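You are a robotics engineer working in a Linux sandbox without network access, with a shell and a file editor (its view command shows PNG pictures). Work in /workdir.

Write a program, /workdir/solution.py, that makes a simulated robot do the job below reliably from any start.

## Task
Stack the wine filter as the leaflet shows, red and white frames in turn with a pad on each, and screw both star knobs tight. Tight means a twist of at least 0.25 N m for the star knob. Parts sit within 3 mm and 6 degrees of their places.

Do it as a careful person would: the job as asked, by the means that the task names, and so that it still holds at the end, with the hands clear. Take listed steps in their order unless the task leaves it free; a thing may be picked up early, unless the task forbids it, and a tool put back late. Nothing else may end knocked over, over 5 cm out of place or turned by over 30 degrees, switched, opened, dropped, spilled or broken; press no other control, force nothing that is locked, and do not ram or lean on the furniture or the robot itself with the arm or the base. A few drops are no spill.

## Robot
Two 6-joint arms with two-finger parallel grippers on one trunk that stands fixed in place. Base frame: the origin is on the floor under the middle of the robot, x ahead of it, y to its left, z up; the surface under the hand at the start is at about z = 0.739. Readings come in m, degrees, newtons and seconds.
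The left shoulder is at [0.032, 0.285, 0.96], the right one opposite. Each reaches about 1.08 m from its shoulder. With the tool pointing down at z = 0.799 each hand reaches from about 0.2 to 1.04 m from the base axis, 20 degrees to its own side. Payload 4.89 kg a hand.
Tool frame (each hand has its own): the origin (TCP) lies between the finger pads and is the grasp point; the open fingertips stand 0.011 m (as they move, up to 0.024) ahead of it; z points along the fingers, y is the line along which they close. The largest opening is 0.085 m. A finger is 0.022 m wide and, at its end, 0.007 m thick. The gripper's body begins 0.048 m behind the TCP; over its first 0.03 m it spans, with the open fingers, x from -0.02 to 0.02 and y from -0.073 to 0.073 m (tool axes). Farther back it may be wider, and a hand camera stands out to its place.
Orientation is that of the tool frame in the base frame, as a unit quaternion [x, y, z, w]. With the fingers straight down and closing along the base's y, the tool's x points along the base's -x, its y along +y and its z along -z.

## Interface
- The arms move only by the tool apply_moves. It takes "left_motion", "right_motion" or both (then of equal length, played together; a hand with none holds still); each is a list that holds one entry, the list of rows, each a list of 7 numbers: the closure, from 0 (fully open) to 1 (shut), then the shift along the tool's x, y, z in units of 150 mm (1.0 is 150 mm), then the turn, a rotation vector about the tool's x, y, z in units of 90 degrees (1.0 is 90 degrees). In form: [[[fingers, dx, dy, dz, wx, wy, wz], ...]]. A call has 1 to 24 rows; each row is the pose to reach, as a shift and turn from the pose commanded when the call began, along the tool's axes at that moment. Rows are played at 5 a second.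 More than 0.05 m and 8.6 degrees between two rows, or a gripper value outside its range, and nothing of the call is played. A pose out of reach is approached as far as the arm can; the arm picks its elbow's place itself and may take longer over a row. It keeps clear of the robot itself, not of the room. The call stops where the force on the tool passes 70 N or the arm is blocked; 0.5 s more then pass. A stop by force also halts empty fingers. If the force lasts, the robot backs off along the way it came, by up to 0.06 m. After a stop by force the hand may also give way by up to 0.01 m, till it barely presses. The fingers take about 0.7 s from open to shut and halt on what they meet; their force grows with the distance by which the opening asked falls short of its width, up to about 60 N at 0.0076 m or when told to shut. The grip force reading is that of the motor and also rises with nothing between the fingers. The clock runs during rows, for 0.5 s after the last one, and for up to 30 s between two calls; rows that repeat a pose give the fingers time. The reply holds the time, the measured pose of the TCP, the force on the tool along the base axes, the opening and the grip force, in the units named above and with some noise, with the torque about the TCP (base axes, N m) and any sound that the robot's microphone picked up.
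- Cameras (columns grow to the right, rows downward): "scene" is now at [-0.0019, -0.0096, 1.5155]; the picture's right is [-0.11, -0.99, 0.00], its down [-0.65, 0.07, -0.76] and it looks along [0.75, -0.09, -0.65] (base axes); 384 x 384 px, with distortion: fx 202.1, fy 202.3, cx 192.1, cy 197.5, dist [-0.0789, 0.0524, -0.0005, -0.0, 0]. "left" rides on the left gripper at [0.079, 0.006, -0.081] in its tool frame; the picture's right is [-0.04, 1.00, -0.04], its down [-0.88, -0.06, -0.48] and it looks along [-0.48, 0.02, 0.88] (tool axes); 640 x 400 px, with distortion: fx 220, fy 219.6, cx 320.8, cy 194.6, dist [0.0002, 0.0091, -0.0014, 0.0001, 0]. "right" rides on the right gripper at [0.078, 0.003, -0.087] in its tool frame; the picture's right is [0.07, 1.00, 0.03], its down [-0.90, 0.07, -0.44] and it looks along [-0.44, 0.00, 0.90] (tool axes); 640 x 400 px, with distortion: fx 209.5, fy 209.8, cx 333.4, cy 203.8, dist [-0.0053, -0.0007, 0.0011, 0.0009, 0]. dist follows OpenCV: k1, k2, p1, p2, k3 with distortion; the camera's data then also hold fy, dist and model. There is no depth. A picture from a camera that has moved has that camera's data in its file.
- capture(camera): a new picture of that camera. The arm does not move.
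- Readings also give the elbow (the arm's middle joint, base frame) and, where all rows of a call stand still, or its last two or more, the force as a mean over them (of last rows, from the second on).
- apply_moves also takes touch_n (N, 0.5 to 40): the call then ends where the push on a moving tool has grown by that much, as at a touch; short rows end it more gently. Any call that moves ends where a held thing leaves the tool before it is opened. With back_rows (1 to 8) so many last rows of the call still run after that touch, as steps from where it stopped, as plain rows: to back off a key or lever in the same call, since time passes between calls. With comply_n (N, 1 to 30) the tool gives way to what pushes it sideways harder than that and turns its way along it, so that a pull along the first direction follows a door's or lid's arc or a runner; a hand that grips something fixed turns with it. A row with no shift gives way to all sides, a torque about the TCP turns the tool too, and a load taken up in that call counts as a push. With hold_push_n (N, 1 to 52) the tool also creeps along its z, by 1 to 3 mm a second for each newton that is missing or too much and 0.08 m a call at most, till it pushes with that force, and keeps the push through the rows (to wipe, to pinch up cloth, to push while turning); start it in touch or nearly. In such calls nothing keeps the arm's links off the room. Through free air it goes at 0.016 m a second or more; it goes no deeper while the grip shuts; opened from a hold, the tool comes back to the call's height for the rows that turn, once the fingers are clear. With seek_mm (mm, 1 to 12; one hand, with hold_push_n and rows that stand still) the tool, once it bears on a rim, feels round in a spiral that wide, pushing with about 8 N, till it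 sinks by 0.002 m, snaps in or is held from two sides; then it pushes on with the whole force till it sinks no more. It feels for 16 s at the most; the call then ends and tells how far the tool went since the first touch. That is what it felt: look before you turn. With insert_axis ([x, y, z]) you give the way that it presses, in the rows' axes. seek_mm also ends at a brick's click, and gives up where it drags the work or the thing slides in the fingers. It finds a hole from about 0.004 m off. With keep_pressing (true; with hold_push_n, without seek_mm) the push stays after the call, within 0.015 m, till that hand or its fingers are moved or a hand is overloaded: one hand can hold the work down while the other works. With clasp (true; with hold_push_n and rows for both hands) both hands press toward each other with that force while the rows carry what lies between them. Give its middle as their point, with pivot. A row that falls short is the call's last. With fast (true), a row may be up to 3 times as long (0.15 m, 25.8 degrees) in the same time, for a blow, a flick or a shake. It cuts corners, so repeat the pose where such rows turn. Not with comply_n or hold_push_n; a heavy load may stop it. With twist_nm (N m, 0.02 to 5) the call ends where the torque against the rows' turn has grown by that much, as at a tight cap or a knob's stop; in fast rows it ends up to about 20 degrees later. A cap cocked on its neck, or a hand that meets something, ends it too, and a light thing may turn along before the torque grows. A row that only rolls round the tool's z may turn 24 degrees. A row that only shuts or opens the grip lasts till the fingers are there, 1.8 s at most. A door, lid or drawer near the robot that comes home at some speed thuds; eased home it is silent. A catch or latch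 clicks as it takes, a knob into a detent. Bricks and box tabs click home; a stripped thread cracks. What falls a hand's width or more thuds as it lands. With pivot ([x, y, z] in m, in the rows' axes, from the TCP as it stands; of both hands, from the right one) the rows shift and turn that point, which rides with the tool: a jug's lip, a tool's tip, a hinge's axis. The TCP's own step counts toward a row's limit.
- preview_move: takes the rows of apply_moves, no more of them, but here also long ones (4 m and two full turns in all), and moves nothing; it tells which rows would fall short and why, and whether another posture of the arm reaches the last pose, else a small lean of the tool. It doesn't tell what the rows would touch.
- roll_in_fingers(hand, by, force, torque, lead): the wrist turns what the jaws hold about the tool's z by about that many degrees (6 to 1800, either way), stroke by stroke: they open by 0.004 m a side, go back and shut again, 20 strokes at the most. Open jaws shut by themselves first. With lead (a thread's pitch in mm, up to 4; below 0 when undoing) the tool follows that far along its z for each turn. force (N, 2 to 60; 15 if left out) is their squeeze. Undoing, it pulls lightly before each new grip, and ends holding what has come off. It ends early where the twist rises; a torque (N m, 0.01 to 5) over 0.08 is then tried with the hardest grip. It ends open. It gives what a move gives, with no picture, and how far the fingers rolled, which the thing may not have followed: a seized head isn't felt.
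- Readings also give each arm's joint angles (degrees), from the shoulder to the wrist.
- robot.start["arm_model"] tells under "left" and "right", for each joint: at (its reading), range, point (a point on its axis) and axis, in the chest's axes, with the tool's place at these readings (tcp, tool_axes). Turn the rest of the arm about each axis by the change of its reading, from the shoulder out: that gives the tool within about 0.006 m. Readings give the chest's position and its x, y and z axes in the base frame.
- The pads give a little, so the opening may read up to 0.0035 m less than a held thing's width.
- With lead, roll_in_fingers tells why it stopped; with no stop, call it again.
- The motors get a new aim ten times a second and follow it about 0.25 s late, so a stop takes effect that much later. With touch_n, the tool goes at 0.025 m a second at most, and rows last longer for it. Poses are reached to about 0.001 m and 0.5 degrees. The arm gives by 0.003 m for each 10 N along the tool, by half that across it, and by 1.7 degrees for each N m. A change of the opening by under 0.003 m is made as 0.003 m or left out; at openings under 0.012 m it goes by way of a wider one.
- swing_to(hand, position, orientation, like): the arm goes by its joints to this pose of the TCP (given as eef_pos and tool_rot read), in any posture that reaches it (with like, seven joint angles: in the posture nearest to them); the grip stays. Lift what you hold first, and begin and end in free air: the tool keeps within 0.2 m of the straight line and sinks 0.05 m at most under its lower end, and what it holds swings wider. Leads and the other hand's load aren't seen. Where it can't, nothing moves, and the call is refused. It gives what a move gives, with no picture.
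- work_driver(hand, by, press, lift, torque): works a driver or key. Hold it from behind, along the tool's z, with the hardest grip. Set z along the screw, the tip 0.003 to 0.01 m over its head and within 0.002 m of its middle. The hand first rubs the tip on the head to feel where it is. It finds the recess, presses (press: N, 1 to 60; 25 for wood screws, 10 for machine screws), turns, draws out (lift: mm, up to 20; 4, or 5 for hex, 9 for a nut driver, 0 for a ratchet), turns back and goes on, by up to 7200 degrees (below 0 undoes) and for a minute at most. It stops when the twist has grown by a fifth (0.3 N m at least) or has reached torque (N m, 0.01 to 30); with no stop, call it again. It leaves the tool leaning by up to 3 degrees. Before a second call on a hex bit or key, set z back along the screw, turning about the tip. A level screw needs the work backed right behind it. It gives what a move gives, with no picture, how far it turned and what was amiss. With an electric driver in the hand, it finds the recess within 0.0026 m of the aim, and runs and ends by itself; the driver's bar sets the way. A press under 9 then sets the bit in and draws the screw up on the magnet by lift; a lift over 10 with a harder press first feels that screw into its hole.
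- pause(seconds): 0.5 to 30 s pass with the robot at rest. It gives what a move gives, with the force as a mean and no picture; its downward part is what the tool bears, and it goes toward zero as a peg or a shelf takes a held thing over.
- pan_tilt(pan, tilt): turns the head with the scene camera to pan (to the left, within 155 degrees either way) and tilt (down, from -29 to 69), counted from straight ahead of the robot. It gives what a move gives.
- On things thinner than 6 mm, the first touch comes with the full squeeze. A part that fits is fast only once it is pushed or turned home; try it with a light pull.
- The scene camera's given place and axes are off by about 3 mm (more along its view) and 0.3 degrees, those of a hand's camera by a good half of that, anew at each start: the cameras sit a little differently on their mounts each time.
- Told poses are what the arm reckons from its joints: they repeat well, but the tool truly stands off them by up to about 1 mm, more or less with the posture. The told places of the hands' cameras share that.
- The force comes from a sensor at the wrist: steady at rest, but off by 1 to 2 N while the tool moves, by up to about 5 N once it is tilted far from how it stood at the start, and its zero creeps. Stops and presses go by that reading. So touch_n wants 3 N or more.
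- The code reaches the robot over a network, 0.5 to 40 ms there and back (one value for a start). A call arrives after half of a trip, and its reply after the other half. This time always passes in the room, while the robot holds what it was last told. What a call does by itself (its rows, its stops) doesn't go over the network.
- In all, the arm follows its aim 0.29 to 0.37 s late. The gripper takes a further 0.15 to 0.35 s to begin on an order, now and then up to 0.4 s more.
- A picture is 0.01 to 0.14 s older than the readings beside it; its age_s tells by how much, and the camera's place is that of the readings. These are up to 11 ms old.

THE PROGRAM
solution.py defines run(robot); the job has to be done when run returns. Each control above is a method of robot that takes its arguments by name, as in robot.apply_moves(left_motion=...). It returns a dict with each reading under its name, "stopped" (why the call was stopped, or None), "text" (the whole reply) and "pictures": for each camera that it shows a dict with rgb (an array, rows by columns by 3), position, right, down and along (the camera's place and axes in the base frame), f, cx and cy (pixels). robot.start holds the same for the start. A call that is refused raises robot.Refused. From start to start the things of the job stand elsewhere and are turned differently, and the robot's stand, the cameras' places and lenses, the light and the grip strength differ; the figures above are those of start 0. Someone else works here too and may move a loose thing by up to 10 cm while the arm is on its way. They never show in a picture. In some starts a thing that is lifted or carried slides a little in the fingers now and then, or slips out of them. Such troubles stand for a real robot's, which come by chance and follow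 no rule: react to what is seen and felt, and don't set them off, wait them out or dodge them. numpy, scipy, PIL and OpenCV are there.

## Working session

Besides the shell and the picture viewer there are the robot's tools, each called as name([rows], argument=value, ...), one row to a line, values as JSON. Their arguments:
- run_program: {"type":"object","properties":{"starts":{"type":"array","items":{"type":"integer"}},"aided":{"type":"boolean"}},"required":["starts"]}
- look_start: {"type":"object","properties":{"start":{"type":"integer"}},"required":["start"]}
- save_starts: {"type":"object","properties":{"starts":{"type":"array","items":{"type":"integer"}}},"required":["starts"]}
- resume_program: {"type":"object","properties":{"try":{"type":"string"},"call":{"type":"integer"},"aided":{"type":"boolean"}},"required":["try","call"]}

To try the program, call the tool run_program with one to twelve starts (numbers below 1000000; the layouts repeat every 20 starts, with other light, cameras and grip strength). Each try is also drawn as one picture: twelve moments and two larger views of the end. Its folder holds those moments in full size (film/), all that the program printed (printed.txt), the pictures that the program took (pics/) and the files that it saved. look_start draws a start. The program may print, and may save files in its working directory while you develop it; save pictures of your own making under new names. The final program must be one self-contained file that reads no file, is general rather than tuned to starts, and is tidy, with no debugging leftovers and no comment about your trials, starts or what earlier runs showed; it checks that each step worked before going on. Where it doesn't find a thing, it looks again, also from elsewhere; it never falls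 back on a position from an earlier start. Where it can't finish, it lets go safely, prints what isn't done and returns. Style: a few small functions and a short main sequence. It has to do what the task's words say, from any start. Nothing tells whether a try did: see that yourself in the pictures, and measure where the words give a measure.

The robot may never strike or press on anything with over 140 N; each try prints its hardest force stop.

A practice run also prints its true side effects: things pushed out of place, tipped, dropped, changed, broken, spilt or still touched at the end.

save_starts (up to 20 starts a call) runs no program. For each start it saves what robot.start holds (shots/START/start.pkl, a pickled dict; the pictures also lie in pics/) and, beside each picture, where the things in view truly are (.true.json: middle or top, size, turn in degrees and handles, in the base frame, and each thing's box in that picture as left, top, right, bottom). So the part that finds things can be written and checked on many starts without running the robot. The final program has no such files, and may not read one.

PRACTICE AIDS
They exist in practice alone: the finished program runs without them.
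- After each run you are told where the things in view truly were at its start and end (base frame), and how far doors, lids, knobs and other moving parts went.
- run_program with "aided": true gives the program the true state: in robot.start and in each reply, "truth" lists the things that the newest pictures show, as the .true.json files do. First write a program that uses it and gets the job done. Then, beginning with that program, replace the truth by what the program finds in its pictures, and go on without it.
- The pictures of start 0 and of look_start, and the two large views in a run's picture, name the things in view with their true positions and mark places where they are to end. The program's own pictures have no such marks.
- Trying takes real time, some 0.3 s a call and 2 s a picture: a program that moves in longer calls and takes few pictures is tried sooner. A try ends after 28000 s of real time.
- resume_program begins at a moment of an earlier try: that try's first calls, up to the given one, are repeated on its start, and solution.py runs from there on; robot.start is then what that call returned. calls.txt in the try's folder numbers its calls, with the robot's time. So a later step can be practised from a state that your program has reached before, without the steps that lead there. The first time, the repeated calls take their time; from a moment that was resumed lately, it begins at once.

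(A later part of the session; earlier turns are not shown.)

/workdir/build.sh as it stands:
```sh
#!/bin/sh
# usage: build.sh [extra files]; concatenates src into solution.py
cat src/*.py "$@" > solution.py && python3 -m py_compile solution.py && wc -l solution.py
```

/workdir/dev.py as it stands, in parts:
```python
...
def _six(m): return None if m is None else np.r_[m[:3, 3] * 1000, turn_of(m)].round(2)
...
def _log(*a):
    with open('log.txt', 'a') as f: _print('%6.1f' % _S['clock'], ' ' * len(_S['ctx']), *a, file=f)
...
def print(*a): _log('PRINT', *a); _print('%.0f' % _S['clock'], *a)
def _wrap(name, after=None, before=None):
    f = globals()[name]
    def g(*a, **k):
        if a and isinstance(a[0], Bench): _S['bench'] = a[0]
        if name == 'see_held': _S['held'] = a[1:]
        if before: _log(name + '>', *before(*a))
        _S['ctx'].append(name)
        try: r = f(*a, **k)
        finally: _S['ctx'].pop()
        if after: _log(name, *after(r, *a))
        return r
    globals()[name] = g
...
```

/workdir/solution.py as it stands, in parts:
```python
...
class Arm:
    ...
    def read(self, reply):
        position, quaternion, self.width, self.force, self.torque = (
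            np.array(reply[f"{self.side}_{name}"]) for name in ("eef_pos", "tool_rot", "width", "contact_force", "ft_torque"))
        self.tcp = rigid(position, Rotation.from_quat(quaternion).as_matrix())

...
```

run_program(starts=[40,41,42,43,44,45,46,47,48,49,50,51], aided=true)

```text
start 40: the program crashed; ended at 71 s after 38 calls; force stops 0; side effects: none; picture: runs/012_start40/film.png
truly, at the start (base frame, m): red filter frame middle [0.723, 0.269, 0.754], turned -114.0 degrees; filter pad middle [0.781, 0.127, 0.76], turned -151.0 degrees; white filter frame middle [0.925, -0.407, 0.754], turned 42.0 degrees; filter pad middle [0.791, -0.292, 0.76], turned -148.0 degrees; red filter frame middle [0.986, 0.27, 0.754], turned 4.0 degrees; filter pad middle [0.938, 0.13, 0.76], turned 150.0 degrees; white filter frame middle [0.732, -0.421, 0.754], turned -14.0 degrees; filter pad middle [0.939, -0.288, 0.76], turned 14.0 degrees; pressure plate middle [0.947, -0.043, 0.761], turned 104.0 degrees; washer middle [0.871, 0.042, 0.757], turned 63.0 degrees; washer middle [0.867, -0.21, 0.757], turned 103.0 degrees; star knob middle [0.765, 0.023, 0.761], turned -85.0 degrees; star knob middle [0.676, -0.116, 0.751], turned -51.0 degrees
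truly, at the end (base frame, m): red filter frame middle [0.723, 0.269, 0.754], turned -114.0 degrees; filter pad middle [0.781, 0.127, 0.76], turned -151.0 degrees; white filter frame middle [0.925, -0.407, 0.754], turned 42.0 degrees; filter pad middle [0.791, -0.292, 0.76], turned -148.0 degrees; red filter frame middle [0.986, 0.27, 0.754], turned 4.0 degrees; filter pad middle [0.938, 0.13, 0.76], turned 150.0 degrees; filter pad middle [0.939, -0.288, 0.76], turned 14.0 degrees; pressure plate middle [0.947, -0.043, 0.761], turned 104.0 degrees; washer middle [0.871, 0.042, 0.757], turned 63.0 degrees; washer middle [0.867, -0.21, 0.757], turned 103.0 degrees; star knob middle [0.765, 0.023, 0.761], turned -85.0 degrees; star knob middle [0.676, -0.116, 0.751], turned -51.0 degrees; filter base middle [0.817, -0.083, 0.798], turned -89.0 degrees; grey plastic board middle [0.86, -0.083, 0.749], turned -89.0 degrees; wine filter leaflet middle [1.122, -0.045, 0.872], turned -86.0 degrees; red gift box right inner wall middle [0.616, 0.026, 0.436], turned to 0.0 degrees (shut 90.0, open 0.0)
truly, parts that move: red gift box right inner wall turns from 90 (shut) to 0 (open) degrees: 0 at the start, 0 to 0 on the way, 0 at the end
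Traceback (most recent call last):
  File "solution.py", line 1119, in run
    try: _run(_Spy(robot))
         ~~~~^^^^^^^^^^^^^
  File "solution.py", line 1039, in run
    calibrate(bench)
    ~~~~~~~~~^^^^^^^
  File "solution.py", line 1073, in g
    if after: _log(name, *after(r, *a))
                          ~~~~~^^^^^^^
  File "solution.py", line 1094, in <lambda>
    _wrap('calibrate', lambda r, b: [_v(), b.main.side, _six(b.base), 'scale %.4f' % b.scale, *[a.camera_error * ([1e3] * 3 + [1] * 3 + [100, 1, 1]) for a in (b.main, b.helper)], 'bias', _six(b.overview_bias)])
                                                                                                                                                                                                ^^^^^^^^^^^^^^^
AttributeError: 'Bench' object has no attribute 'overview_bias'

start 41: the program crashed; ended at 48 s after 24 calls; force stops 0; side effects: none; picture: runs/012_start41/film.png
truly, at the start (base frame, m): red filter frame middle [0.697, 0.518, 0.753], turned -31.0 degrees; filter pad middle [0.712, 0.39, 0.758], turned -173.0 degrees; white filter frame middle [1.022, -0.13, 0.753], turned 165.0 degrees; filter pad middle [0.787, -0.034, 0.758], turned -161.0 degrees; red filter frame middle [0.915, 0.63, 0.748], turned 17.0 degrees; filter pad middle [0.88, 0.421, 0.758], turned -180.0 degrees; white filter frame middle [0.747, -0.196, 0.752], turned 16.0 degrees; filter pad middle [0.953, 0.002, 0.758], turned -149.0 degrees; pressure plate middle [0.924, 0.218, 0.76], turned 144.0 degrees; washer middle [0.82, 0.322, 0.756], turned -80.0 degrees; washer middle [0.864, 0.073, 0.756], turned -58.0 degrees; star knob middle [0.645, 0.237, 0.754], turned 97.0 degrees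; star knob middle [0.687, 0.122, 0.751], turned 170.0 degrees; filter base middle [0.789, 0.186, 0.799], turned -80.0 degrees; grey plastic board middle [0.833, 0.194, 0.747], turned -80.0 degrees
truly, at the end (base frame, m): filter pad middle [0.712, 0.39, 0.758], turned -173.0 degrees; white filter frame middle [1.022, -0.13, 0.753], turned 165.0 degrees; filter pad middle [0.787, -0.034, 0.758], turned -161.0 degrees; white filter frame middle [0.747, -0.196, 0.752], turned 16.0 degrees; filter pad middle [0.953, 0.002, 0.758], turned -149.0 degrees; pressure plate middle [0.924, 0.218, 0.76], turned 144.0 degrees; washer middle [0.82, 0.322, 0.756], turned -80.0 degrees; washer middle [0.864, 0.073, 0.756], turned -58.0 degrees; star knob middle [0.645, 0.237, 0.754], turned 97.0 degrees; star knob middle [0.687, 0.122, 0.751], turned 170.0 degrees; filter base middle [0.789, 0.186, 0.799], turned -80.0 degrees; grey plastic board middle [0.833, 0.194, 0.747], turned -80.0 degrees; wine filter leaflet middle [1.095, 0.241, 0.87], turned -80.0 degrees; slate board middle [0.746, 0.087, 0.437], turned -80.0 degrees; olive paste tin middle [0.629, 0.088, 0.452], turned -80.0 degrees; red gift box right wall top middle [0.618, 0.259, 0.434], turned to 0.0 degrees (shut 90.0, open 0.0)
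truly, parts that move: red gift box right wall top turns from 90 (shut) to 0 (open) degrees: 0 at the start, 0 to 0 on the way, 0 at the end
Traceback (most recent call last):
  File "solution.py", line 1119, in run
    try: _run(_Spy(robot))
         ~~~~^^^^^^^^^^^^^
  File "solution.py", line 1039, in run
    calibrate(bench)
    ~~~~~~~~~^^^^^^^
  File "solution.py", line 1073, in g
    if after: _log(name, *after(r, *a))
                          ~~~~~^^^^^^^
  File "solution.py", line 1094, in <lambda>
    _wrap('calibrate', lambda r, b: [_v(), b.main.side, _six(b.base), 'scale %.4f' % b.scale, *[a.camera_error * ([1e3] * 3 + [1] * 3 + [100, 1, 1]) for a in (b.main, b.helper)], 'bias', _six(b.overview_bias)])
                                                                                                                                                                                                ^^^^^^^^^^^^^^^
AttributeError: 'Bench' object has no attribute 'overview_bias'

start 42: the program crashed; ended at 46 s after 24 calls; force stops 0; side effects: none; picture: runs/012_start42/film.png
truly, at the start (base frame, m): red filter frame middle [0.485, 0.377, 0.756], turned 16.0 degrees; filter pad middle [0.574, 0.218, 0.764], turned -5.0 degrees; white filter frame middle [0.78, -0.367, 0.756], turned 74.0 degrees; filter pad middle [0.613, -0.197, 0.764], turned 0.0 degrees; red filter frame middle [0.758, 0.373, 0.759], turned 91.0 degrees; filter pad middle [0.725, 0.233, 0.764], turned -169.0 degrees; white filter frame middle [0.569, -0.391, 0.754], turned 178.0 degrees; filter pad middle [0.765, -0.183, 0.764], turned -153.0 degrees; pressure plate middle [0.764, 0.007, 0.765], turned -43.0 degrees; washer middle [0.664, 0.149, 0.762],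 turned 128.0 degrees; washer middle [0.688, -0.101, 0.762], turned 87.0 degrees; star knob middle [0.519, 0.0, 0.756], turned -58.0 degrees; star knob middle [0.477, -0.093, 0.756], turned 62.0 degrees; filter base middle [0.628, 0.016, 0.804], turned -84.0 degrees; wine filter leaflet middle [0.931, 0.078, 0.876], turned -81.0 degrees; grey plastic board middle [0.67, 0.02, 0.753], turned -84.0 degrees
truly, at the end (base frame, m): red filter frame middle [0.485, 0.377, 0.756], turned 16.0 degrees; filter pad middle [0.574, 0.218, 0.764], turned -5.0 degrees; white filter frame middle [0.78, -0.367, 0.756], turned 74.0 degrees; filter pad middle [0.613, -0.197, 0.764], turned 0.0 degrees; filter pad middle [0.725, 0.233, 0.764], turned -169.0 degrees; white filter frame middle [0.569, -0.391, 0.754], turned 178.0 degrees; filter pad middle [0.765, -0.183, 0.764], turned -153.0 degrees; pressure plate middle [0.764, 0.007, 0.765], turned -43.0 degrees; washer middle [0.664, 0.149, 0.762], turned 128.0 degrees; washer middle [0.688, -0.101, 0.762], turned 87.0 degrees; star knob middle [0.519, 0.0, 0.756], turned -58.0 degrees; star knob middle [0.477, -0.093, 0.756], turned 62.0 degrees; filter base middle [0.628, 0.016, 0.804], turned -84.0 degrees; grey plastic board middle [0.67, 0.02, 0.753], turned -84.0 degrees; wine filter leaflet middle [0.931, 0.078, 0.876], turned -81.0 degrees
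Traceback (most recent call last):
  File "solution.py", line 1119, in run
    try: _run(_Spy(robot))
         ~~~~^^^^^^^^^^^^^
  File "solution.py", line 1039, in run
    calibrate(bench)
    ~~~~~~~~~^^^^^^^
  File "solution.py", line 1073, in g
    if after: _log(name, *after(r, *a))
                          ~~~~~^^^^^^^
  File "solution.py", line 1094, in <lambda>
    _wrap('calibrate', lambda r, b: [_v(), b.main.side, _six(b.base), 'scale %.4f' % b.scale, *[a.camera_error * ([1e3] * 3 + [1] * 3 + [100, 1, 1]) for a in (b.main, b.helper)], 'bias', _six(b.overview_bias)])
                                                                                                                                                                                                ^^^^^^^^^^^^^^^
AttributeError: 'Bench' object has no attribute 'overview_bias'

start 43: the program crashed; ended at 63 s after 30 calls; force stops 0; side effects: none; picture: runs/012_start43/film.png
truly, at the start (base frame, m): red filter frame middle [0.639, 0.539, 0.752], turned -46.0 degrees; filter pad middle [0.672, 0.39, 0.758], turned -9.0 degrees; white filter frame middle [1.01, -0.156, 0.748], turned -77.0 degrees; filter pad middle [0.728, -0.027, 0.758], turned -16.0 degrees; red filter frame middle [0.822, 0.593, 0.75], turned 42.0 degrees; filter pad middle [0.824, 0.421, 0.758], turned 11.0 degrees; white filter frame middle [0.752, -0.169, 0.752], turned -164.0 degrees; filter pad middle [0.89, -0.006, 0.758], turned 12.0 degrees; pressure plate middle [0.878, 0.129, 0.759], turned -87.0 degrees; washer middle [0.773, 0.322, 0.755], turned -74.0 degrees; washer middle [0.809, 0.068, 0.755], turned -99.0 degrees; star knob middle [0.673, 0.311, 0.759], turned -144.0 degrees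; star knob middle [0.669, 0.044, 0.759], turned -142.0 degrees; filter base middle [0.736, 0.19, 0.798], turned -81.0 degrees; grey plastic board middle [0.779, 0.197, 0.746], turned -81.0 degrees
truly, at the end (base frame, m): filter pad middle [0.672, 0.39, 0.758], turned -9.0 degrees; white filter frame middle [1.01, -0.156, 0.748], turned -77.0 degrees; filter pad middle [0.728, -0.027, 0.758], turned -16.0 degrees; filter pad middle [0.824, 0.421, 0.758], turned 11.0 degrees; white filter frame middle [0.752, -0.169, 0.752], turned -164.0 degrees; filter pad middle [0.89, -0.006, 0.758], turned 12.0 degrees; pressure plate middle [0.878, 0.129, 0.759], turned -87.0 degrees; washer middle [0.773, 0.322, 0.755], turned -74.0 degrees; washer middle [0.809, 0.068, 0.755], turned -99.0 degrees; star knob middle [0.673, 0.311, 0.759], turned -144.0 degrees; star knob middle [0.669, 0.044, 0.759], turned -142.0 degrees; filter base middle [0.736, 0.19, 0.798], turned -81.0 degrees; grey plastic board middle [0.779, 0.197, 0.746], turned -81.0 degrees; wine filter leaflet middle [1.05, 0.245, 0.87], turned -80.0 degrees
Traceback (most recent call last):
  File "solution.py", line 1119, in run
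    try: _run(_Spy(robot))
         ~~~~^^^^^^^^^^^^^
  File "solution.py", line 1039, in run
    calibrate(bench)
    ~~~~~~~~~^^^^^^^
  File "solution.py", line 1073, in g
    if after: _log(name, *after(r, *a))
                          ~~~~~^^^^^^^
  File "solution.py", line 1094, in <lambda>
    _wrap('calibrate', lambda r, b: [_v(), b.main.side, _six(b.base), 'scale %.4f' % b.scale, *[a.camera_error * ([1e3] * 3 + [1] * 3 + [100, 1, 1]) for a in (b.main, b.helper)], 'bias', _six(b.overview_bias)])
                                                                                                                                                                                                ^^^^^^^^^^^^^^^
AttributeError: 'Bench' object has no attribute 'overview_bias'

start 44: the program crashed; ended at 56 s after 27 calls; force stops 0; side effects: none; picture: runs/012_start44/film.png
truly, at the start (base frame, m): red filter frame middle [0.788, 0.316, 0.752], turned -107.0 degrees; filter pad middle [0.751, 0.141, 0.761], turned -34.0 degrees; white filter frame middle [0.83, -0.433, 0.755], turned 32.0 degrees; filter pad middle [0.688, -0.276, 0.761], turned -15.0 degrees; red filter frame middle [0.965, 0.306, 0.751], turned 110.0 degrees; filter pad middle [0.902, 0.119, 0.761], turned 163.0 degrees; white filter frame middle [0.693, -0.418, 0.755], turned 179.0 degrees; filter pad middle [0.842, -0.303, 0.761], turned -24.0 degrees; pressure plate middle [0.887, -0.077, 0.762], turned -63.0 degrees; washer middle [0.825, 0.04, 0.758], turned 67.0 degrees; washer middle [0.784, -0.206, 0.758], turned -99.0 degrees; star knob middle [0.879, 0.026, 0.762], turned 28.0 degrees; star knob middle [0.669, -0.191, 0.762], turned 29.0 degrees; filter base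 middle [0.75, -0.072, 0.801], turned -99.0 degrees; grey plastic board middle [0.794, -0.079, 0.749], turned -99.0 degrees
truly, at the end (base frame, m): red filter frame middle [0.788, 0.316, 0.752], turned -107.0 degrees; filter pad middle [0.751, 0.141, 0.761], turned -34.0 degrees; white filter frame middle [0.83, -0.433, 0.755], turned 32.0 degrees; filter pad middle [0.688, -0.276, 0.761], turned -15.0 degrees; red filter frame middle [0.965, 0.306, 0.751], turned 110.0 degrees; filter pad middle [0.902, 0.119, 0.761], turned 163.0 degrees; filter pad middle [0.842, -0.303, 0.761], turned -24.0 degrees; pressure plate middle [0.887, -0.077, 0.762], turned -63.0 degrees; washer middle [0.825, 0.04, 0.758], turned 67.0 degrees; washer middle [0.784, -0.206, 0.758], turned -99.0 degrees; star knob middle [0.879, 0.026, 0.762], turned 28.0 degrees; star knob middle [0.669, -0.191, 0.762], turned 29.0 degrees; filter base middle [0.75, -0.072, 0.801], turned -99.0 degrees; grey plastic board middle [0.794, -0.079, 0.749], turned -99.0 degrees; wine filter leaflet middle [1.056, -0.094, 0.872], turned -99.0 degrees
Traceback (most recent call last):
  File "solution.py", line 1119, in run
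    try: _run(_Spy(robot))
         ~~~~^^^^^^^^^^^^^
  File "solution.py", line 1039, in run
    calibrate(bench)
    ~~~~~~~~~^^^^^^^
  File "solution.py", line 1073, in g
    if after: _log(name, *after(r, *a))
                          ~~~~~^^^^^^^
  File "solution.py", line 1094, in <lambda>
    _wrap('calibrate', lambda r, b: [_v(), b.main.side, _six(b.base), 'scale %.4f' % b.scale, *[a.camera_error * ([1e3] * 3 + [1] * 3 + [100, 1, 1]) for a in (b.main, b.helper)], 'bias', _six(b.overview_bias)])
                                                                                                                                                                                                ^^^^^^^^^^^^^^^
AttributeError: 'Bench' object has no attribute 'overview_bias'

start 45: the program crashed; ended at 55 s after 27 calls; force stops 0; side effects: none; picture: runs/012_start45/film.png
truly, at the start (base frame, m): red filter frame middle [0.834, 0.186, 0.757], turned -173.0 degrees; filter pad middle [0.801, 0.061, 0.762], turned -7.0 degrees; white filter frame middle [0.79, -0.555, 0.757], turned -130.0 degrees; filter pad middle [0.696, -0.377, 0.762], turned -34.0 degrees; red filter frame middle [1.064, 0.087, 0.755], turned -171.0 degrees; filter pad middle [0.958, 0.014, 0.762], turned 162.0 degrees; white filter frame middle [0.628, -0.468, 0.757], turned -9.0 degrees; filter pad middle [0.845, -0.421, 0.762], turned -37.0 degrees; pressure plate middle [0.915, -0.224, 0.764], turned -47.0 degrees; washer middle [0.866, -0.047, 0.76], turned 89.0 degrees; washer middle [0.804, -0.313, 0.76], turned 66.0 degrees; star knob middle [0.924, 0.156, 0.764], turned -141.0 degrees; star knob middle [0.657, -0.187, 0.754], turned 3.0 degrees; filter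 base middle [0.781, -0.169, 0.802], turned -105.0 degrees; grey plastic board middle [0.825, -0.18, 0.751], turned -105.0 degrees
truly, at the end (base frame, m): red filter frame middle [0.834, 0.186, 0.757], turned -173.0 degrees; filter pad middle [0.801, 0.061, 0.762], turned -7.0 degrees; filter pad middle [0.696, -0.377, 0.762], turned -34.0 degrees; red filter frame middle [1.064, 0.087, 0.755], turned -171.0 degrees; filter pad middle [0.958, 0.014, 0.762], turned 162.0 degrees; filter pad middle [0.845, -0.421, 0.762], turned -37.0 degrees; pressure plate middle [0.915, -0.224, 0.764], turned -47.0 degrees; washer middle [0.866, -0.047, 0.76], turned 89.0 degrees; washer middle [0.804, -0.313, 0.76], turned 66.0 degrees; star knob middle [0.924, 0.156, 0.764], turned -141.0 degrees; star knob middle [0.657, -0.187, 0.754], turned 3.0 degrees; filter base middle [0.782, -0.169, 0.802], turned -105.0 degrees; grey plastic board middle [0.825, -0.18, 0.751], turned -105.0 degrees; wine filter leaflet middle [1.083, -0.264, 0.874], turned -107.0 degrees
Traceback (most recent call last):
  File "solution.py", line 1119, in run
    try: _run(_Spy(robot))
         ~~~~^^^^^^^^^^^^^
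  File "solution.py", line 1039, in run
    calibrate(bench)
    ~~~~~~~~~^^^^^^^
  File "solution.py", line 1073, in g
    if after: _log(name, *after(r, *a))
                          ~~~~~^^^^^^^
  File "solution.py", line 1094, in <lambda>
    _wrap('calibrate', lambda r, b: [_v(), b.main.side, _six(b.base), 'scale %.4f' % b.scale, *[a.camera_error * ([1e3] * 3 + [1] * 3 + [100, 1, 1]) for a in (b.main, b.helper)], 'bias', _six(b.overview_bias)])
                                                                                                                                                                                                ^^^^^^^^^^^^^^^
AttributeError: 'Bench' object has no attribute 'overview_bias'

start 46: the program crashed; ended at 46 s after 23 calls; force stops 0; side effects: none; picture: runs/012_start46/film.png
truly, at the start (base frame, m): red filter frame middle [0.511, 0.506, 0.758], turned -153.0 degrees; filter pad middle [0.603, 0.379, 0.765], turned 32.0 degrees; white filter frame middle [0.963, -0.133, 0.755], turned -8.0 degrees; filter pad middle [0.694, -0.057, 0.765], turned 161.0 degrees; red filter frame middle [0.778, 0.556, 0.759], turned 5.0 degrees; filter pad middle [0.758, 0.408, 0.765], turned -164.0 degrees; white filter frame middle [0.774, -0.181, 0.759], turned 28.0 degrees; filter pad middle [0.845, -0.026, 0.765], turned -2.0 degrees; pressure plate middle [0.821, 0.168, 0.765], turned -58.0 degrees; washer middle [0.713, 0.308, 0.762], turned -72.0 degrees; washer middle [0.76, 0.043, 0.762], turned 76.0 degrees; star knob middle [0.763, 0.299, 0.765], turned -178.0 degrees; star knob middle [0.593, 0.05, 0.756], turned -93.0 degrees; filter base middle [0.682, 0.166, 0.802], turned -79.0 degrees; grey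 plastic board middle [0.725, 0.174, 0.753], turned -79.0 degrees
truly, at the end (base frame, m): filter pad middle [0.603, 0.379, 0.765], turned 32.0 degrees; white filter frame middle [0.963, -0.133, 0.755], turned -8.0 degrees; filter pad middle [0.694, -0.057, 0.765], turned 161.0 degrees; filter pad middle [0.758, 0.408, 0.765], turned -164.0 degrees; white filter frame middle [0.774, -0.181, 0.759], turned 28.0 degrees; filter pad middle [0.845, -0.026, 0.765], turned -2.0 degrees; pressure plate middle [0.821, 0.168, 0.765], turned -58.0 degrees; washer middle [0.713, 0.308, 0.762], turned -72.0 degrees; washer middle [0.76, 0.043, 0.762], turned 76.0 degrees; star knob middle [0.763, 0.299, 0.765], turned -178.0 degrees; star knob middle [0.593, 0.05, 0.756], turned -93.0 degrees; filter base middle [0.682, 0.166, 0.802], turned -79.0 degrees; grey plastic board middle [0.725, 0.174, 0.753], turned -79.0 degrees; wine filter leaflet middle [0.993, 0.214, 0.876], turned -77.0 degrees
Traceback (most recent call last):
  File "solution.py", line 1119, in run
    try: _run(_Spy(robot))
         ~~~~^^^^^^^^^^^^^
  File "solution.py", line 1039, in run
    calibrate(bench)
    ~~~~~~~~~^^^^^^^
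  File "solution.py", line 1073, in g
    if after: _log(name, *after(r, *a))
                          ~~~~~^^^^^^^
  File "solution.py", line 1094, in <lambda>
    _wrap('calibrate', lambda r, b: [_v(), b.main.side, _six(b.base), 'scale %.4f' % b.scale, *[a.camera_error * ([1e3] * 3 + [1] * 3 + [100, 1, 1]) for a in (b.main, b.helper)], 'bias', _six(b.overview_bias)])
                                                                                                                                                                                                ^^^^^^^^^^^^^^^
AttributeError: 'Bench' object has no attribute 'overview_bias'

start 47: the program crashed; ended at 50 s after 24 calls; force stops 0; side effects: none; picture: runs/012_start47/film.png
truly, at the start (base frame, m): red filter frame middle [0.624, 0.455, 0.76], turned -120.0 degrees; filter pad middle [0.64, 0.331, 0.766], turned -171.0 degrees; white filter frame middle [0.842, -0.271, 0.758], turned -72.0 degrees; filter pad middle [0.684, -0.1, 0.766], turned -176.0 degrees; red filter frame middle [0.869, 0.501, 0.757], turned 49.0 degrees; filter pad middle [0.793, 0.34, 0.766], turned -164.0 degrees; white filter frame middle [0.64, -0.248, 0.76], turned 178.0 degrees; filter pad middle [0.833, -0.091, 0.766], turned 159.0 degrees; pressure plate middle [0.844, 0.111, 0.767], turned -31.0 degrees; washer middle [0.739, 0.255, 0.763], turned 96.0 degrees; washer middle [0.762, -0.008, 0.763], turned -77.0 degrees; star knob middle [0.657, 0.235, 0.767], turned -34.0 degrees; star knob middle [0.572, 0.045, 0.758], turned 45.0 degrees; filter base middle [0.697, 0.118, 0.807], turned -85.0 degrees; grey plastic board middle [0.739, 0.122, 0.754], turned -85.0 degrees
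truly, at the end (base frame, m): red filter frame middle [0.624, 0.455, 0.76], turned -120.0 degrees; filter pad middle [0.64, 0.331, 0.766], turned -171.0 degrees; white filter frame middle [0.842, -0.271, 0.758], turned -72.0 degrees; filter pad middle [0.684, -0.1, 0.766], turned -176.0 degrees; filter pad middle [0.793, 0.34, 0.766], turned -164.0 degrees; white filter frame middle [0.64, -0.248, 0.76], turned 178.0 degrees; filter pad middle [0.833, -0.091, 0.766], turned 159.0 degrees; pressure plate middle [0.844, 0.111, 0.767], turned -31.0 degrees; washer middle [0.739, 0.255, 0.763], turned 96.0 degrees; washer middle [0.762, -0.008, 0.763], turned -77.0 degrees; star knob middle [0.657, 0.235, 0.767], turned -34.0 degrees; star knob middle [0.572, 0.045, 0.758], turned 45.0 degrees; filter base middle [0.697, 0.118, 0.807], turned -85.0 degrees; grey plastic board middle [0.739, 0.122, 0.754], turned -85.0 degrees; wine filter leaflet middle [1.019, 0.142, 0.877], turned -85.0 degrees
Traceback (most recent call last):
  File "solution.py", line 1119, in run
    try: _run(_Spy(robot))
         ~~~~^^^^^^^^^^^^^
  File "solution.py", line 1039, in run
    calibrate(bench)
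    ~~~~~~~~~^^^^^^^
  File "solution.py", line 1073, in g
    if after: _log(name, *after(r, *a))
                          ~~~~~^^^^^^^
  File "solution.py", line 1094, in <lambda>
    _wrap('calibrate', lambda r, b: [_v(), b.main.side, _six(b.base), 'scale %.4f' % b.scale, *[a.camera_error * ([1e3] * 3 + [1] * 3 + [100, 1, 1]) for a in (b.main, b.helper)], 'bias', _six(b.overview_bias)])
                                                                                                                                                                                                ^^^^^^^^^^^^^^^
AttributeError: 'Bench' object has no attribute 'overview_bias'

start 48: the program crashed; ended at 39 s after 22 calls; force stops 0; side effects: none; picture: runs/012_start48/film.png
truly, at the start (base frame, m): red filter frame middle [0.659, 0.266, 0.758], turned -167.0 degrees; filter pad middle [0.648, 0.124, 0.764], turned 9.0 degrees; white filter frame middle [0.753, -0.462, 0.758], turned 128.0 degrees; filter pad middle [0.578, -0.32, 0.764], turned 156.0 degrees; red filter frame middle [0.883, 0.196, 0.757], turned 175.0 degrees; filter pad middle [0.8, 0.106, 0.764], turned 172.0 degrees; white filter frame middle [0.555, -0.47, 0.758], turned -150.0 degrees; filter pad middle [0.738, -0.339, 0.764], turned -1.0 degrees; pressure plate middle [0.761, -0.123, 0.765], turned -100.0 degrees; washer middle [0.722, 0.027, 0.761], turned 67.0 degrees; washer middle [0.681, -0.242, 0.761], turned 68.0 degrees; star knob middle [0.538, -0.044, 0.755], turned 138.0 degrees; star knob middle [0.569, -0.215, 0.765], turned 132.0 degrees; filter base middle [0.645, -0.101, 0.803], turned -98.0 degrees; grey plastic board middle [0.689, -0.108, 0.752], turned -98.0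 degrees
truly, at the end (base frame, m): red filter frame middle [0.659, 0.266, 0.758], turned -167.0 degrees; filter pad middle [0.648, 0.124, 0.764], turned 9.0 degrees; filter pad middle [0.578, -0.32, 0.764], turned 156.0 degrees; red filter frame middle [0.883, 0.196, 0.757], turned 175.0 degrees; filter pad middle [0.8, 0.106, 0.764], turned 172.0 degrees; white filter frame middle [0.555, -0.47, 0.758], turned -150.0 degrees; filter pad middle [0.738, -0.339, 0.764], turned -1.0 degrees; pressure plate middle [0.761, -0.123, 0.765], turned -100.0 degrees; washer middle [0.722, 0.027, 0.761], turned 67.0 degrees; washer middle [0.681, -0.242, 0.761], turned 68.0 degrees; star knob middle [0.538, -0.044, 0.755], turned 138.0 degrees; star knob middle [0.569, -0.215, 0.765], turned 132.0 degrees; filter base middle [0.645, -0.101, 0.803], turned -98.0 degrees; grey plastic board middle [0.689, -0.108, 0.752], turned -98.0 degrees; wine filter leaflet middle [0.956, -0.136, 0.875], turned -99.0 degrees
Traceback (most recent call last):
  File "solution.py", line 1119, in run
    try: _run(_Spy(robot))
         ~~~~^^^^^^^^^^^^^
  File "solution.py", line 1039, in run
    calibrate(bench)
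    ~~~~~~~~~^^^^^^^
  File "solution.py", line 1073, in g
    if after: _log(name, *after(r, *a))
                          ~~~~~^^^^^^^
  File "solution.py", line 1094, in <lambda>
    _wrap('calibrate', lambda r, b: [_v(), b.main.side, _six(b.base), 'scale %.4f' % b.scale, *[a.camera_error * ([1e3] * 3 + [1] * 3 + [100, 1, 1]) for a in (b.main, b.helper)], 'bias', _six(b.overview_bias)])
                                                                                                                                                                                                ^^^^^^^^^^^^^^^
AttributeError: 'Bench' object has no attribute 'overview_bias'

start 49: the program crashed; ended at 41 s after 23 calls; force stops 0; side effects: none; picture: runs/012_start49/film.png
truly, at the start (base frame, m): red filter frame middle [0.751, 0.238, 0.751], turned 94.0 degrees; filter pad middle [0.767, 0.045, 0.759], turned -30.0 degrees; white filter frame middle [0.761, -0.565, 0.751], turned 82.0 degrees; filter pad middle [0.658, -0.366, 0.759], turned 148.0 degrees; red filter frame middle [0.976, 0.13, 0.753], turned -25.0 degrees; filter pad middle [0.922, 0.011, 0.759], turned -33.0 degrees; white filter frame middle [0.56, -0.531, 0.75], turned 111.0 degrees; filter pad middle [0.82, -0.402, 0.759], turned 161.0 degrees; pressure plate middle [0.886, -0.207, 0.76], turned 40.0 degrees; washer middle [0.833, -0.054, 0.756], turned -103.0 degrees; washer middle [0.774, -0.304, 0.756], turned -70.0 degrees; star knob middle [0.602, -0.079, 0.751], turned -131.0 degrees; star knob middle [0.641, -0.258, 0.76], turned -163.0 degrees; filter base middle [0.748, -0.166, 0.8], turned -104.0 degrees; grey plastic board middle [0.79, -0.176, 0.747], turned -104.0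 degrees
truly, at the end (base frame, m): red filter frame middle [0.751, 0.238, 0.751], turned 94.0 degrees; filter pad middle [0.767, 0.045, 0.759], turned -30.0 degrees; white filter frame middle [0.761, -0.565, 0.751], turned 82.0 degrees; filter pad middle [0.658, -0.366, 0.759], turned 148.0 degrees; red filter frame middle [0.976, 0.13, 0.753], turned -25.0 degrees; filter pad middle [0.922, 0.011, 0.759], turned -33.0 degrees; filter pad middle [0.82, -0.402, 0.759], turned 161.0 degrees; pressure plate middle [0.886, -0.207, 0.76], turned 40.0 degrees; washer middle [0.833, -0.054, 0.756], turned -103.0 degrees; washer middle [0.774, -0.304, 0.756], turned -70.0 degrees; star knob middle [0.602, -0.079, 0.751], turned -131.0 degrees; star knob middle [0.641, -0.258, 0.76], turned -163.0 degrees; filter base middle [0.748, -0.166, 0.8], turned -104.0 degrees; grey plastic board middle [0.79, -0.176, 0.747], turned -104.0 degrees; wine filter leaflet middle [1.067, -0.2, 0.87], turned -102.0 degrees
Traceback (most recent call last):
  File "solution.py", line 1119, in run
    try: _run(_Spy(robot))
         ~~~~^^^^^^^^^^^^^
  File "solution.py", line 1039, in run
    calibrate(bench)
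    ~~~~~~~~~^^^^^^^
  File "solution.py", line 1073, in g
    if after: _log(name, *after(r, *a))
                          ~~~~~^^^^^^^
  File "solution.py", line 1094, in <lambda>
    _wrap('calibrate', lambda r, b: [_v(), b.main.side, _six(b.base), 'scale %.4f' % b.scale, *[a.camera_error * ([1e3] * 3 + [1] * 3 + [100, 1, 1]) for a in (b.main, b.helper)], 'bias', _six(b.overview_bias)])
                                                                                                                                                                                                ^^^^^^^^^^^^^^^
AttributeError: 'Bench' object has no attribute 'overview_bias'

start 50: the program crashed; ended at 43 s after 23 calls; force stops 0; side effects: none; picture: runs/012_start50/film.png
truly, at the start (base frame, m): red filter frame middle [0.585, 0.371, 0.763], turned 169.0 degrees; filter pad middle [0.606, 0.203, 0.769], turned 173.0 degrees; white filter frame middle [0.818, -0.371, 0.762], turned 146.0 degrees; filter pad middle [0.583, -0.222, 0.769], turned 30.0 degrees; red filter frame middle [0.509, -0.359, 0.764], turned -25.0 degrees; filter pad middle [0.772, 0.196, 0.769], turned -176.0 degrees; white filter frame middle [0.789, 0.331, 0.764], turned -4.0 degrees; filter pad middle [0.747, -0.235, 0.769], turned -178.0 degrees; pressure plate middle [0.781, 0.015, 0.771], turned -106.0 degrees; washer middle [0.693, 0.113, 0.767], turned -93.0 degrees; washer middle [0.678, -0.146, 0.767], turned -93.0 degrees; star knob middle [0.534, 0.028, 0.771], turned -142.0 degrees; star knob middle [0.495, -0.109, 0.761], turned -91.0 degrees; filter base middle [0.631, -0.014, 0.811], turned -93.0 degrees; grey plastic board middle [0.676, -0.016, 0.758], turned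 -93.0 degrees
truly, at the end (base frame, m): red filter frame middle [0.585, 0.371, 0.763], turned 169.0 degrees; filter pad middle [0.606, 0.203, 0.769], turned 173.0 degrees; white filter frame middle [0.818, -0.371, 0.762], turned 146.0 degrees; filter pad middle [0.583, -0.222, 0.769], turned 30.0 degrees; red filter frame middle [0.509, -0.359, 0.764], turned -25.0 degrees; filter pad middle [0.772, 0.196, 0.769], turned -176.0 degrees; white filter frame middle [0.789, 0.331, 0.764], turned -4.0 degrees; filter pad middle [0.747, -0.235, 0.769], turned -178.0 degrees; pressure plate middle [0.781, 0.015, 0.771], turned -106.0 degrees; washer middle [0.693, 0.113, 0.767], turned -93.0 degrees; washer middle [0.678, -0.146, 0.767], turned -93.0 degrees; star knob middle [0.534, 0.028, 0.771], turned -142.0 degrees; star knob middle [0.495, -0.109, 0.761], turned -91.0 degrees; filter base middle [0.631, -0.014, 0.811], turned -93.0 degrees; grey plastic board middle [0.676, -0.016, 0.758], turned -93.0 degrees; wine filter leaflet middle [0.943, -0.043, 0.881], turned -95.0 degrees
Traceback (most recent call last):
  File "solution.py", line 1119, in run
    try: _run(_Spy(robot))
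         ~~~~^^^^^^^^^^^^^
  File "solution.py", line 1039, in run
    calibrate(bench)
    ~~~~~~~~~^^^^^^^
  File "solution.py", line 1073, in g
    if after: _log(name, *after(r, *a))
                          ~~~~~^^^^^^^
  File "solution.py", line 1094, in <lambda>
    _wrap('calibrate', lambda r, b: [_v(), b.main.side, _six(b.base), 'scale %.4f' % b.scale, *[a.camera_error * ([1e3] * 3 + [1] * 3 + [100, 1, 1]) for a in (b.main, b.helper)], 'bias', _six(b.overview_bias)])
                                                                                                                                                                                                ^^^^^^^^^^^^^^^
AttributeError: 'Bench' object has no attribute 'overview_bias'

start 51: the program crashed; ended at 47 s after 23 calls; force stops 0; side effects: none; picture: runs/012_start51/film.png
truly, at the start (base frame, m): red filter frame middle [0.673, 0.403, 0.755], turned -14.0 degrees; filter pad middle [0.71, 0.248, 0.761], turned -8.0 degrees; white filter frame middle [0.927, -0.318, 0.754], turned 1.0 degrees; filter pad middle [0.757, -0.176, 0.761], turned 14.0 degrees; red filter frame middle [0.851, 0.43, 0.754], turned -41.0 degrees; filter pad middle [0.867, 0.268, 0.761], turned 5.0 degrees; white filter frame middle [0.707, -0.329, 0.755], turned -66.0 degrees; filter pad middle [0.905, -0.158, 0.761], turned 11.0 degrees; pressure plate middle [0.89, 0.017, 0.761], turned -84.0 degrees; washer middle [0.807, 0.177, 0.758], turned -70.0 degrees; washer middle [0.833, -0.076, 0.758], turned 122.0 degrees; star knob middle [0.671, 0.154, 0.761], turned -68.0 degrees; star knob middle [0.733, -0.09, 0.761], turned 158.0 degrees; filter base middle [0.765, 0.043, 0.799],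 turned -84.0 degrees; grey plastic board middle [0.808, 0.048, 0.749], turned -84.0 degrees
truly, at the end (base frame, m): red filter frame middle [0.673, 0.403, 0.755], turned -14.0 degrees; filter pad middle [0.71, 0.248, 0.761], turned -8.0 degrees; white filter frame middle [0.927, -0.318, 0.754], turned 1.0 degrees; filter pad middle [0.757, -0.176, 0.761], turned 14.0 degrees; red filter frame middle [0.851, 0.43, 0.754], turned -41.0 degrees; filter pad middle [0.867, 0.268, 0.761], turned 5.0 degrees; white filter frame middle [0.707, -0.329, 0.755], turned -66.0 degrees; filter pad middle [0.905, -0.158, 0.761], turned 11.0 degrees; pressure plate middle [0.89, 0.017, 0.761], turned -84.0 degrees; washer middle [0.807, 0.177, 0.758], turned -70.0 degrees; washer middle [0.833, -0.076, 0.758], turned 122.0 degrees; star knob middle [0.671, 0.154, 0.761], turned -68.0 degrees; star knob middle [0.733, -0.09, 0.761], turned 158.0 degrees; filter base middle [0.765, 0.043, 0.799], turned -84.0 degrees; grey plastic board middle [0.808, 0.048, 0.749], turned -84.0 degrees; wine filter leaflet middle [1.073, 0.068, 0.872], turned -82.0 degrees
Traceback (most recent call last):
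  File "solution.py", line 1119, in run
    try: _run(_Spy(robot))
         ~~~~^^^^^^^^^^^^^
  File "solution.py", line 1039, in run
    calibrate(bench)
    ~~~~~~~~~^^^^^^^
  File "solution.py", line 1073, in g
    if after: _log(name, *after(r, *a))
                          ~~~~~^^^^^^^
  File "solution.py", line 1094, in <lambda>
    _wrap('calibrate', lambda r, b: [_v(), b.main.side, _six(b.base), 'scale %.4f' % b.scale, *[a.camera_error * ([1e3] * 3 + [1] * 3 + [100, 1, 1]) for a in (b.main, b.helper)], 'bias', _six(b.overview_bias)])
                                                                                                                                                                                                ^^^^^^^^^^^^^^^
AttributeError: 'Bench' object has no attribute 'overview_bias'
```

```bash
cd /workdir; python3 - <<'EOF'
s = open('dev.py').read()
s = s.replace(", 'bias', _six(b.overview_bias)])", "])")
s = s.replace("        if before: _log(name + '>', *before(*a))", "        if before: _safe(lambda: _log(name + '>', *before(*a)))")
s = s.replace("        if after: _log(name, *after(r, *a))", "        if after: _safe(lambda: _log(name, *after(r, *a)))")
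s = s.replace("def _wrap(", "def _safe(f):\n    try: f()\n    except Exception as e: _log('LOGERR', repr(e))\ndef _wrap(")
open('dev.py', 'w').write(s)
EOF
./build.sh dev.py; python3 -m pyflakes solution.py 2>&1 | head
```

```text
1125 solution.py
python3.13: No module named pyflakes
```

run_program(starts=[42,40,49], aided=true)

```text
start 42: the program ran to its end; ended at 411 s after 211 calls; force stops 0; side effects: none; picture: runs/013_start42/film.png
truly, at the start (base frame, m): red filter frame middle [0.485, 0.377, 0.756], turned 16.0 degrees; filter pad middle [0.574, 0.218, 0.764], turned -5.0 degrees; white filter frame middle [0.78, -0.367, 0.756], turned 74.0 degrees; filter pad middle [0.613, -0.197, 0.764], turned 0.0 degrees; red filter frame middle [0.758, 0.373, 0.759], turned 91.0 degrees; filter pad middle [0.725, 0.233, 0.764], turned -169.0 degrees; white filter frame middle [0.569, -0.391, 0.754], turned 178.0 degrees; filter pad middle [0.765, -0.183, 0.764], turned -153.0 degrees; pressure plate middle [0.764, 0.007, 0.765], turned -43.0 degrees; washer middle [0.664, 0.149, 0.762], turned 128.0 degrees; washer middle [0.688, -0.101, 0.762], turned 87.0 degrees; star knob middle [0.519, 0.0, 0.756], turned -58.0 degrees; star knob middle [0.477, -0.093, 0.756], turned 62.0 degrees; filter base middle [0.628, 0.016, 0.804], turned -84.0 degrees; wine filter leaflet middle [0.931, 0.078, 0.876], turned -81.0 degrees; grey plastic board middle [0.67, 0.02, 0.753], turned -84.0 degrees
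truly, at the end (base frame, m): red filter frame middle [0.639, 0.016, 0.776], turned -84.0 degrees; filter pad middle [0.638, 0.016, 0.783], turned 96.0 degrees; white filter frame middle [0.78, -0.367, 0.756], turned 74.0 degrees; filter pad middle [0.639, 0.016, 0.799], turned 96.0 degrees; red filter frame middle [0.638, 0.015, 0.838], turned -84.0 degrees; filter pad middle [0.725, 0.233, 0.764], turned -169.0 degrees; white filter frame middle [0.639, 0.016, 0.791], turned -84.0 degrees; filter pad middle [0.765, -0.183, 0.764], turned -153.0 degrees; pressure plate middle [0.764, 0.007, 0.765], turned -43.0 degrees; washer middle [0.664, 0.149, 0.762], turned 128.0 degrees; washer middle [0.688, -0.101, 0.762], turned 87.0 degrees; star knob middle [0.519, 0.0, 0.756], turned -58.0 degrees; star knob middle [0.477, -0.093, 0.756], turned 62.0 degrees
407 Stopped: no loose red frame is to be seen. Not done: red frame, pad, white frame, pad, pressure plate, washer, washer, star knob, star knob

start 40: the program ran to its end; ended at 728 s after 327 calls; force stops 0; side effects: none; picture: runs/013_start40/film.png
truly, at the start (base frame, m): red filter frame middle [0.723, 0.269, 0.754], turned -114.0 degrees; filter pad middle [0.781, 0.127, 0.76], turned -151.0 degrees; white filter frame middle [0.925, -0.407, 0.754], turned 42.0 degrees; filter pad middle [0.791, -0.292, 0.76], turned -148.0 degrees; red filter frame middle [0.986, 0.27, 0.754], turned 4.0 degrees; filter pad middle [0.938, 0.13, 0.76], turned 150.0 degrees; white filter frame middle [0.732, -0.421, 0.754], turned -14.0 degrees; filter pad middle [0.939, -0.288, 0.76], turned 14.0 degrees; pressure plate middle [0.947, -0.043, 0.761], turned 104.0 degrees; washer middle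 [0.871, 0.042, 0.757], turned 63.0 degrees; washer middle [0.867, -0.21, 0.757], turned 103.0 degrees; star knob middle [0.765, 0.023, 0.761], turned -85.0 degrees; star knob middle [0.676, -0.116, 0.751], turned -51.0 degrees
truly, at the end (base frame, m): red filter frame middle [0.826, -0.084, 0.771], turned 91.0 degrees; filter pad middle [0.827, -0.084, 0.793], turned -89.0 degrees; white filter frame middle [0.828, -0.083, 0.815], turned 91.0 degrees; filter pad middle [0.827, -0.083, 0.778], turned 91.0 degrees; red filter frame middle [0.827, -0.084, 0.8], turned -89.0 degrees; filter pad middle [0.828, -0.083, 0.822], turned 91.0 degrees; white filter frame middle [0.828, -0.083, 0.785], turned 91.0 degrees; filter pad middle [0.827, -0.083, 0.807], turned 91.0 degrees; pressure plate middle [0.616, -0.008, 0.751], turned 91.0 degrees; washer middle [0.871, 0.042, 0.757], turned 63.0 degrees; star knob middle [0.765, 0.023, 0.761], turned -85.0 degrees; star knob middle [0.676, -0.116, 0.751], turned -51.0 degrees
truly, parts that move: red gift box front wall turns from 90 (shut) to 0 (open) degrees: 0 at the start, 0 to 0 on the way, 0 at the end; red gift box right inner wall turns from 90 (shut) to 0 (open) degrees: 0 at the start, 0 to 0 on the way, 0 at the end; red gift box right front ear turns from 90 (shut) to 0 (open) degrees: -0 at the start, -0 to -0 on the way, -0 at the end
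724 Stopped: no loose pressure plate is to be seen. Not done: pressure plate, washer, washer, star knob, star knob

start 49: the program ran to its end; ended at 1352 s after 449 calls; force stops 0; side effects: none; picture: runs/013_start49/film.png
truly, at the start (base frame, m): red filter frame middle [0.751, 0.238, 0.751], turned 94.0 degrees; filter pad middle [0.767, 0.045, 0.759], turned -30.0 degrees; white filter frame middle [0.761, -0.565, 0.751], turned 82.0 degrees; filter pad middle [0.658, -0.366, 0.759], turned 148.0 degrees; red filter frame middle [0.976, 0.13, 0.753], turned -25.0 degrees; filter pad middle [0.922, 0.011, 0.759], turned -33.0 degrees; white filter frame middle [0.56, -0.531, 0.75], turned 111.0 degrees; filter pad middle [0.82, -0.402, 0.759], turned 161.0 degrees; pressure plate middle [0.886, -0.207, 0.76], turned 40.0 degrees; washer middle [0.833, -0.054, 0.756], turned -103.0 degrees; washer middle [0.774, -0.304, 0.756], turned -70.0 degrees; star knob middle [0.602, -0.079, 0.751], turned -131.0 degrees; star knob middle [0.641, -0.258, 0.76], turned -163.0 degrees; filter base middle [0.748, -0.166, 0.8], turned -104.0 degrees; grey plastic board middle [0.79, -0.176, 0.747], turned -104.0 degrees
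truly, at the end (base frame, m): red filter frame middle [0.73, -0.159, 0.771], turned 49.0 degrees; filter pad middle [0.73, -0.159, 0.794], turned -131.0 degrees; white filter frame middle [0.731, -0.159, 0.818], turned -131.0 degrees; filter pad middle [0.731, -0.159, 0.779], turned 49.0 degrees; red filter frame middle [0.73, -0.159, 0.802], turned -131.0 degrees; filter pad middle [0.731, -0.159, 0.826], turned 48.0 degrees; white filter frame middle [0.73, -0.159, 0.786], turned -131.0 degrees; filter pad middle [0.731, -0.158, 0.81], turned 48.0 degrees; pressure plate middle [0.732, -0.158, 0.84], turned 49.0 degrees; washer middle [0.767, -0.118, 0.837], turned -139.0 degrees; washer middle [0.695, -0.199, 0.837], turned -103.0 degrees; star knob middle [0.695, -0.199, 0.851], turned -152.0 degrees; star knob middle [0.767, -0.118, 0.851], turned 51.0 degrees
488 pad: the right hand does not get to its goal
1346 Stopped: a star knob does not get tight. Not done: star knob
```

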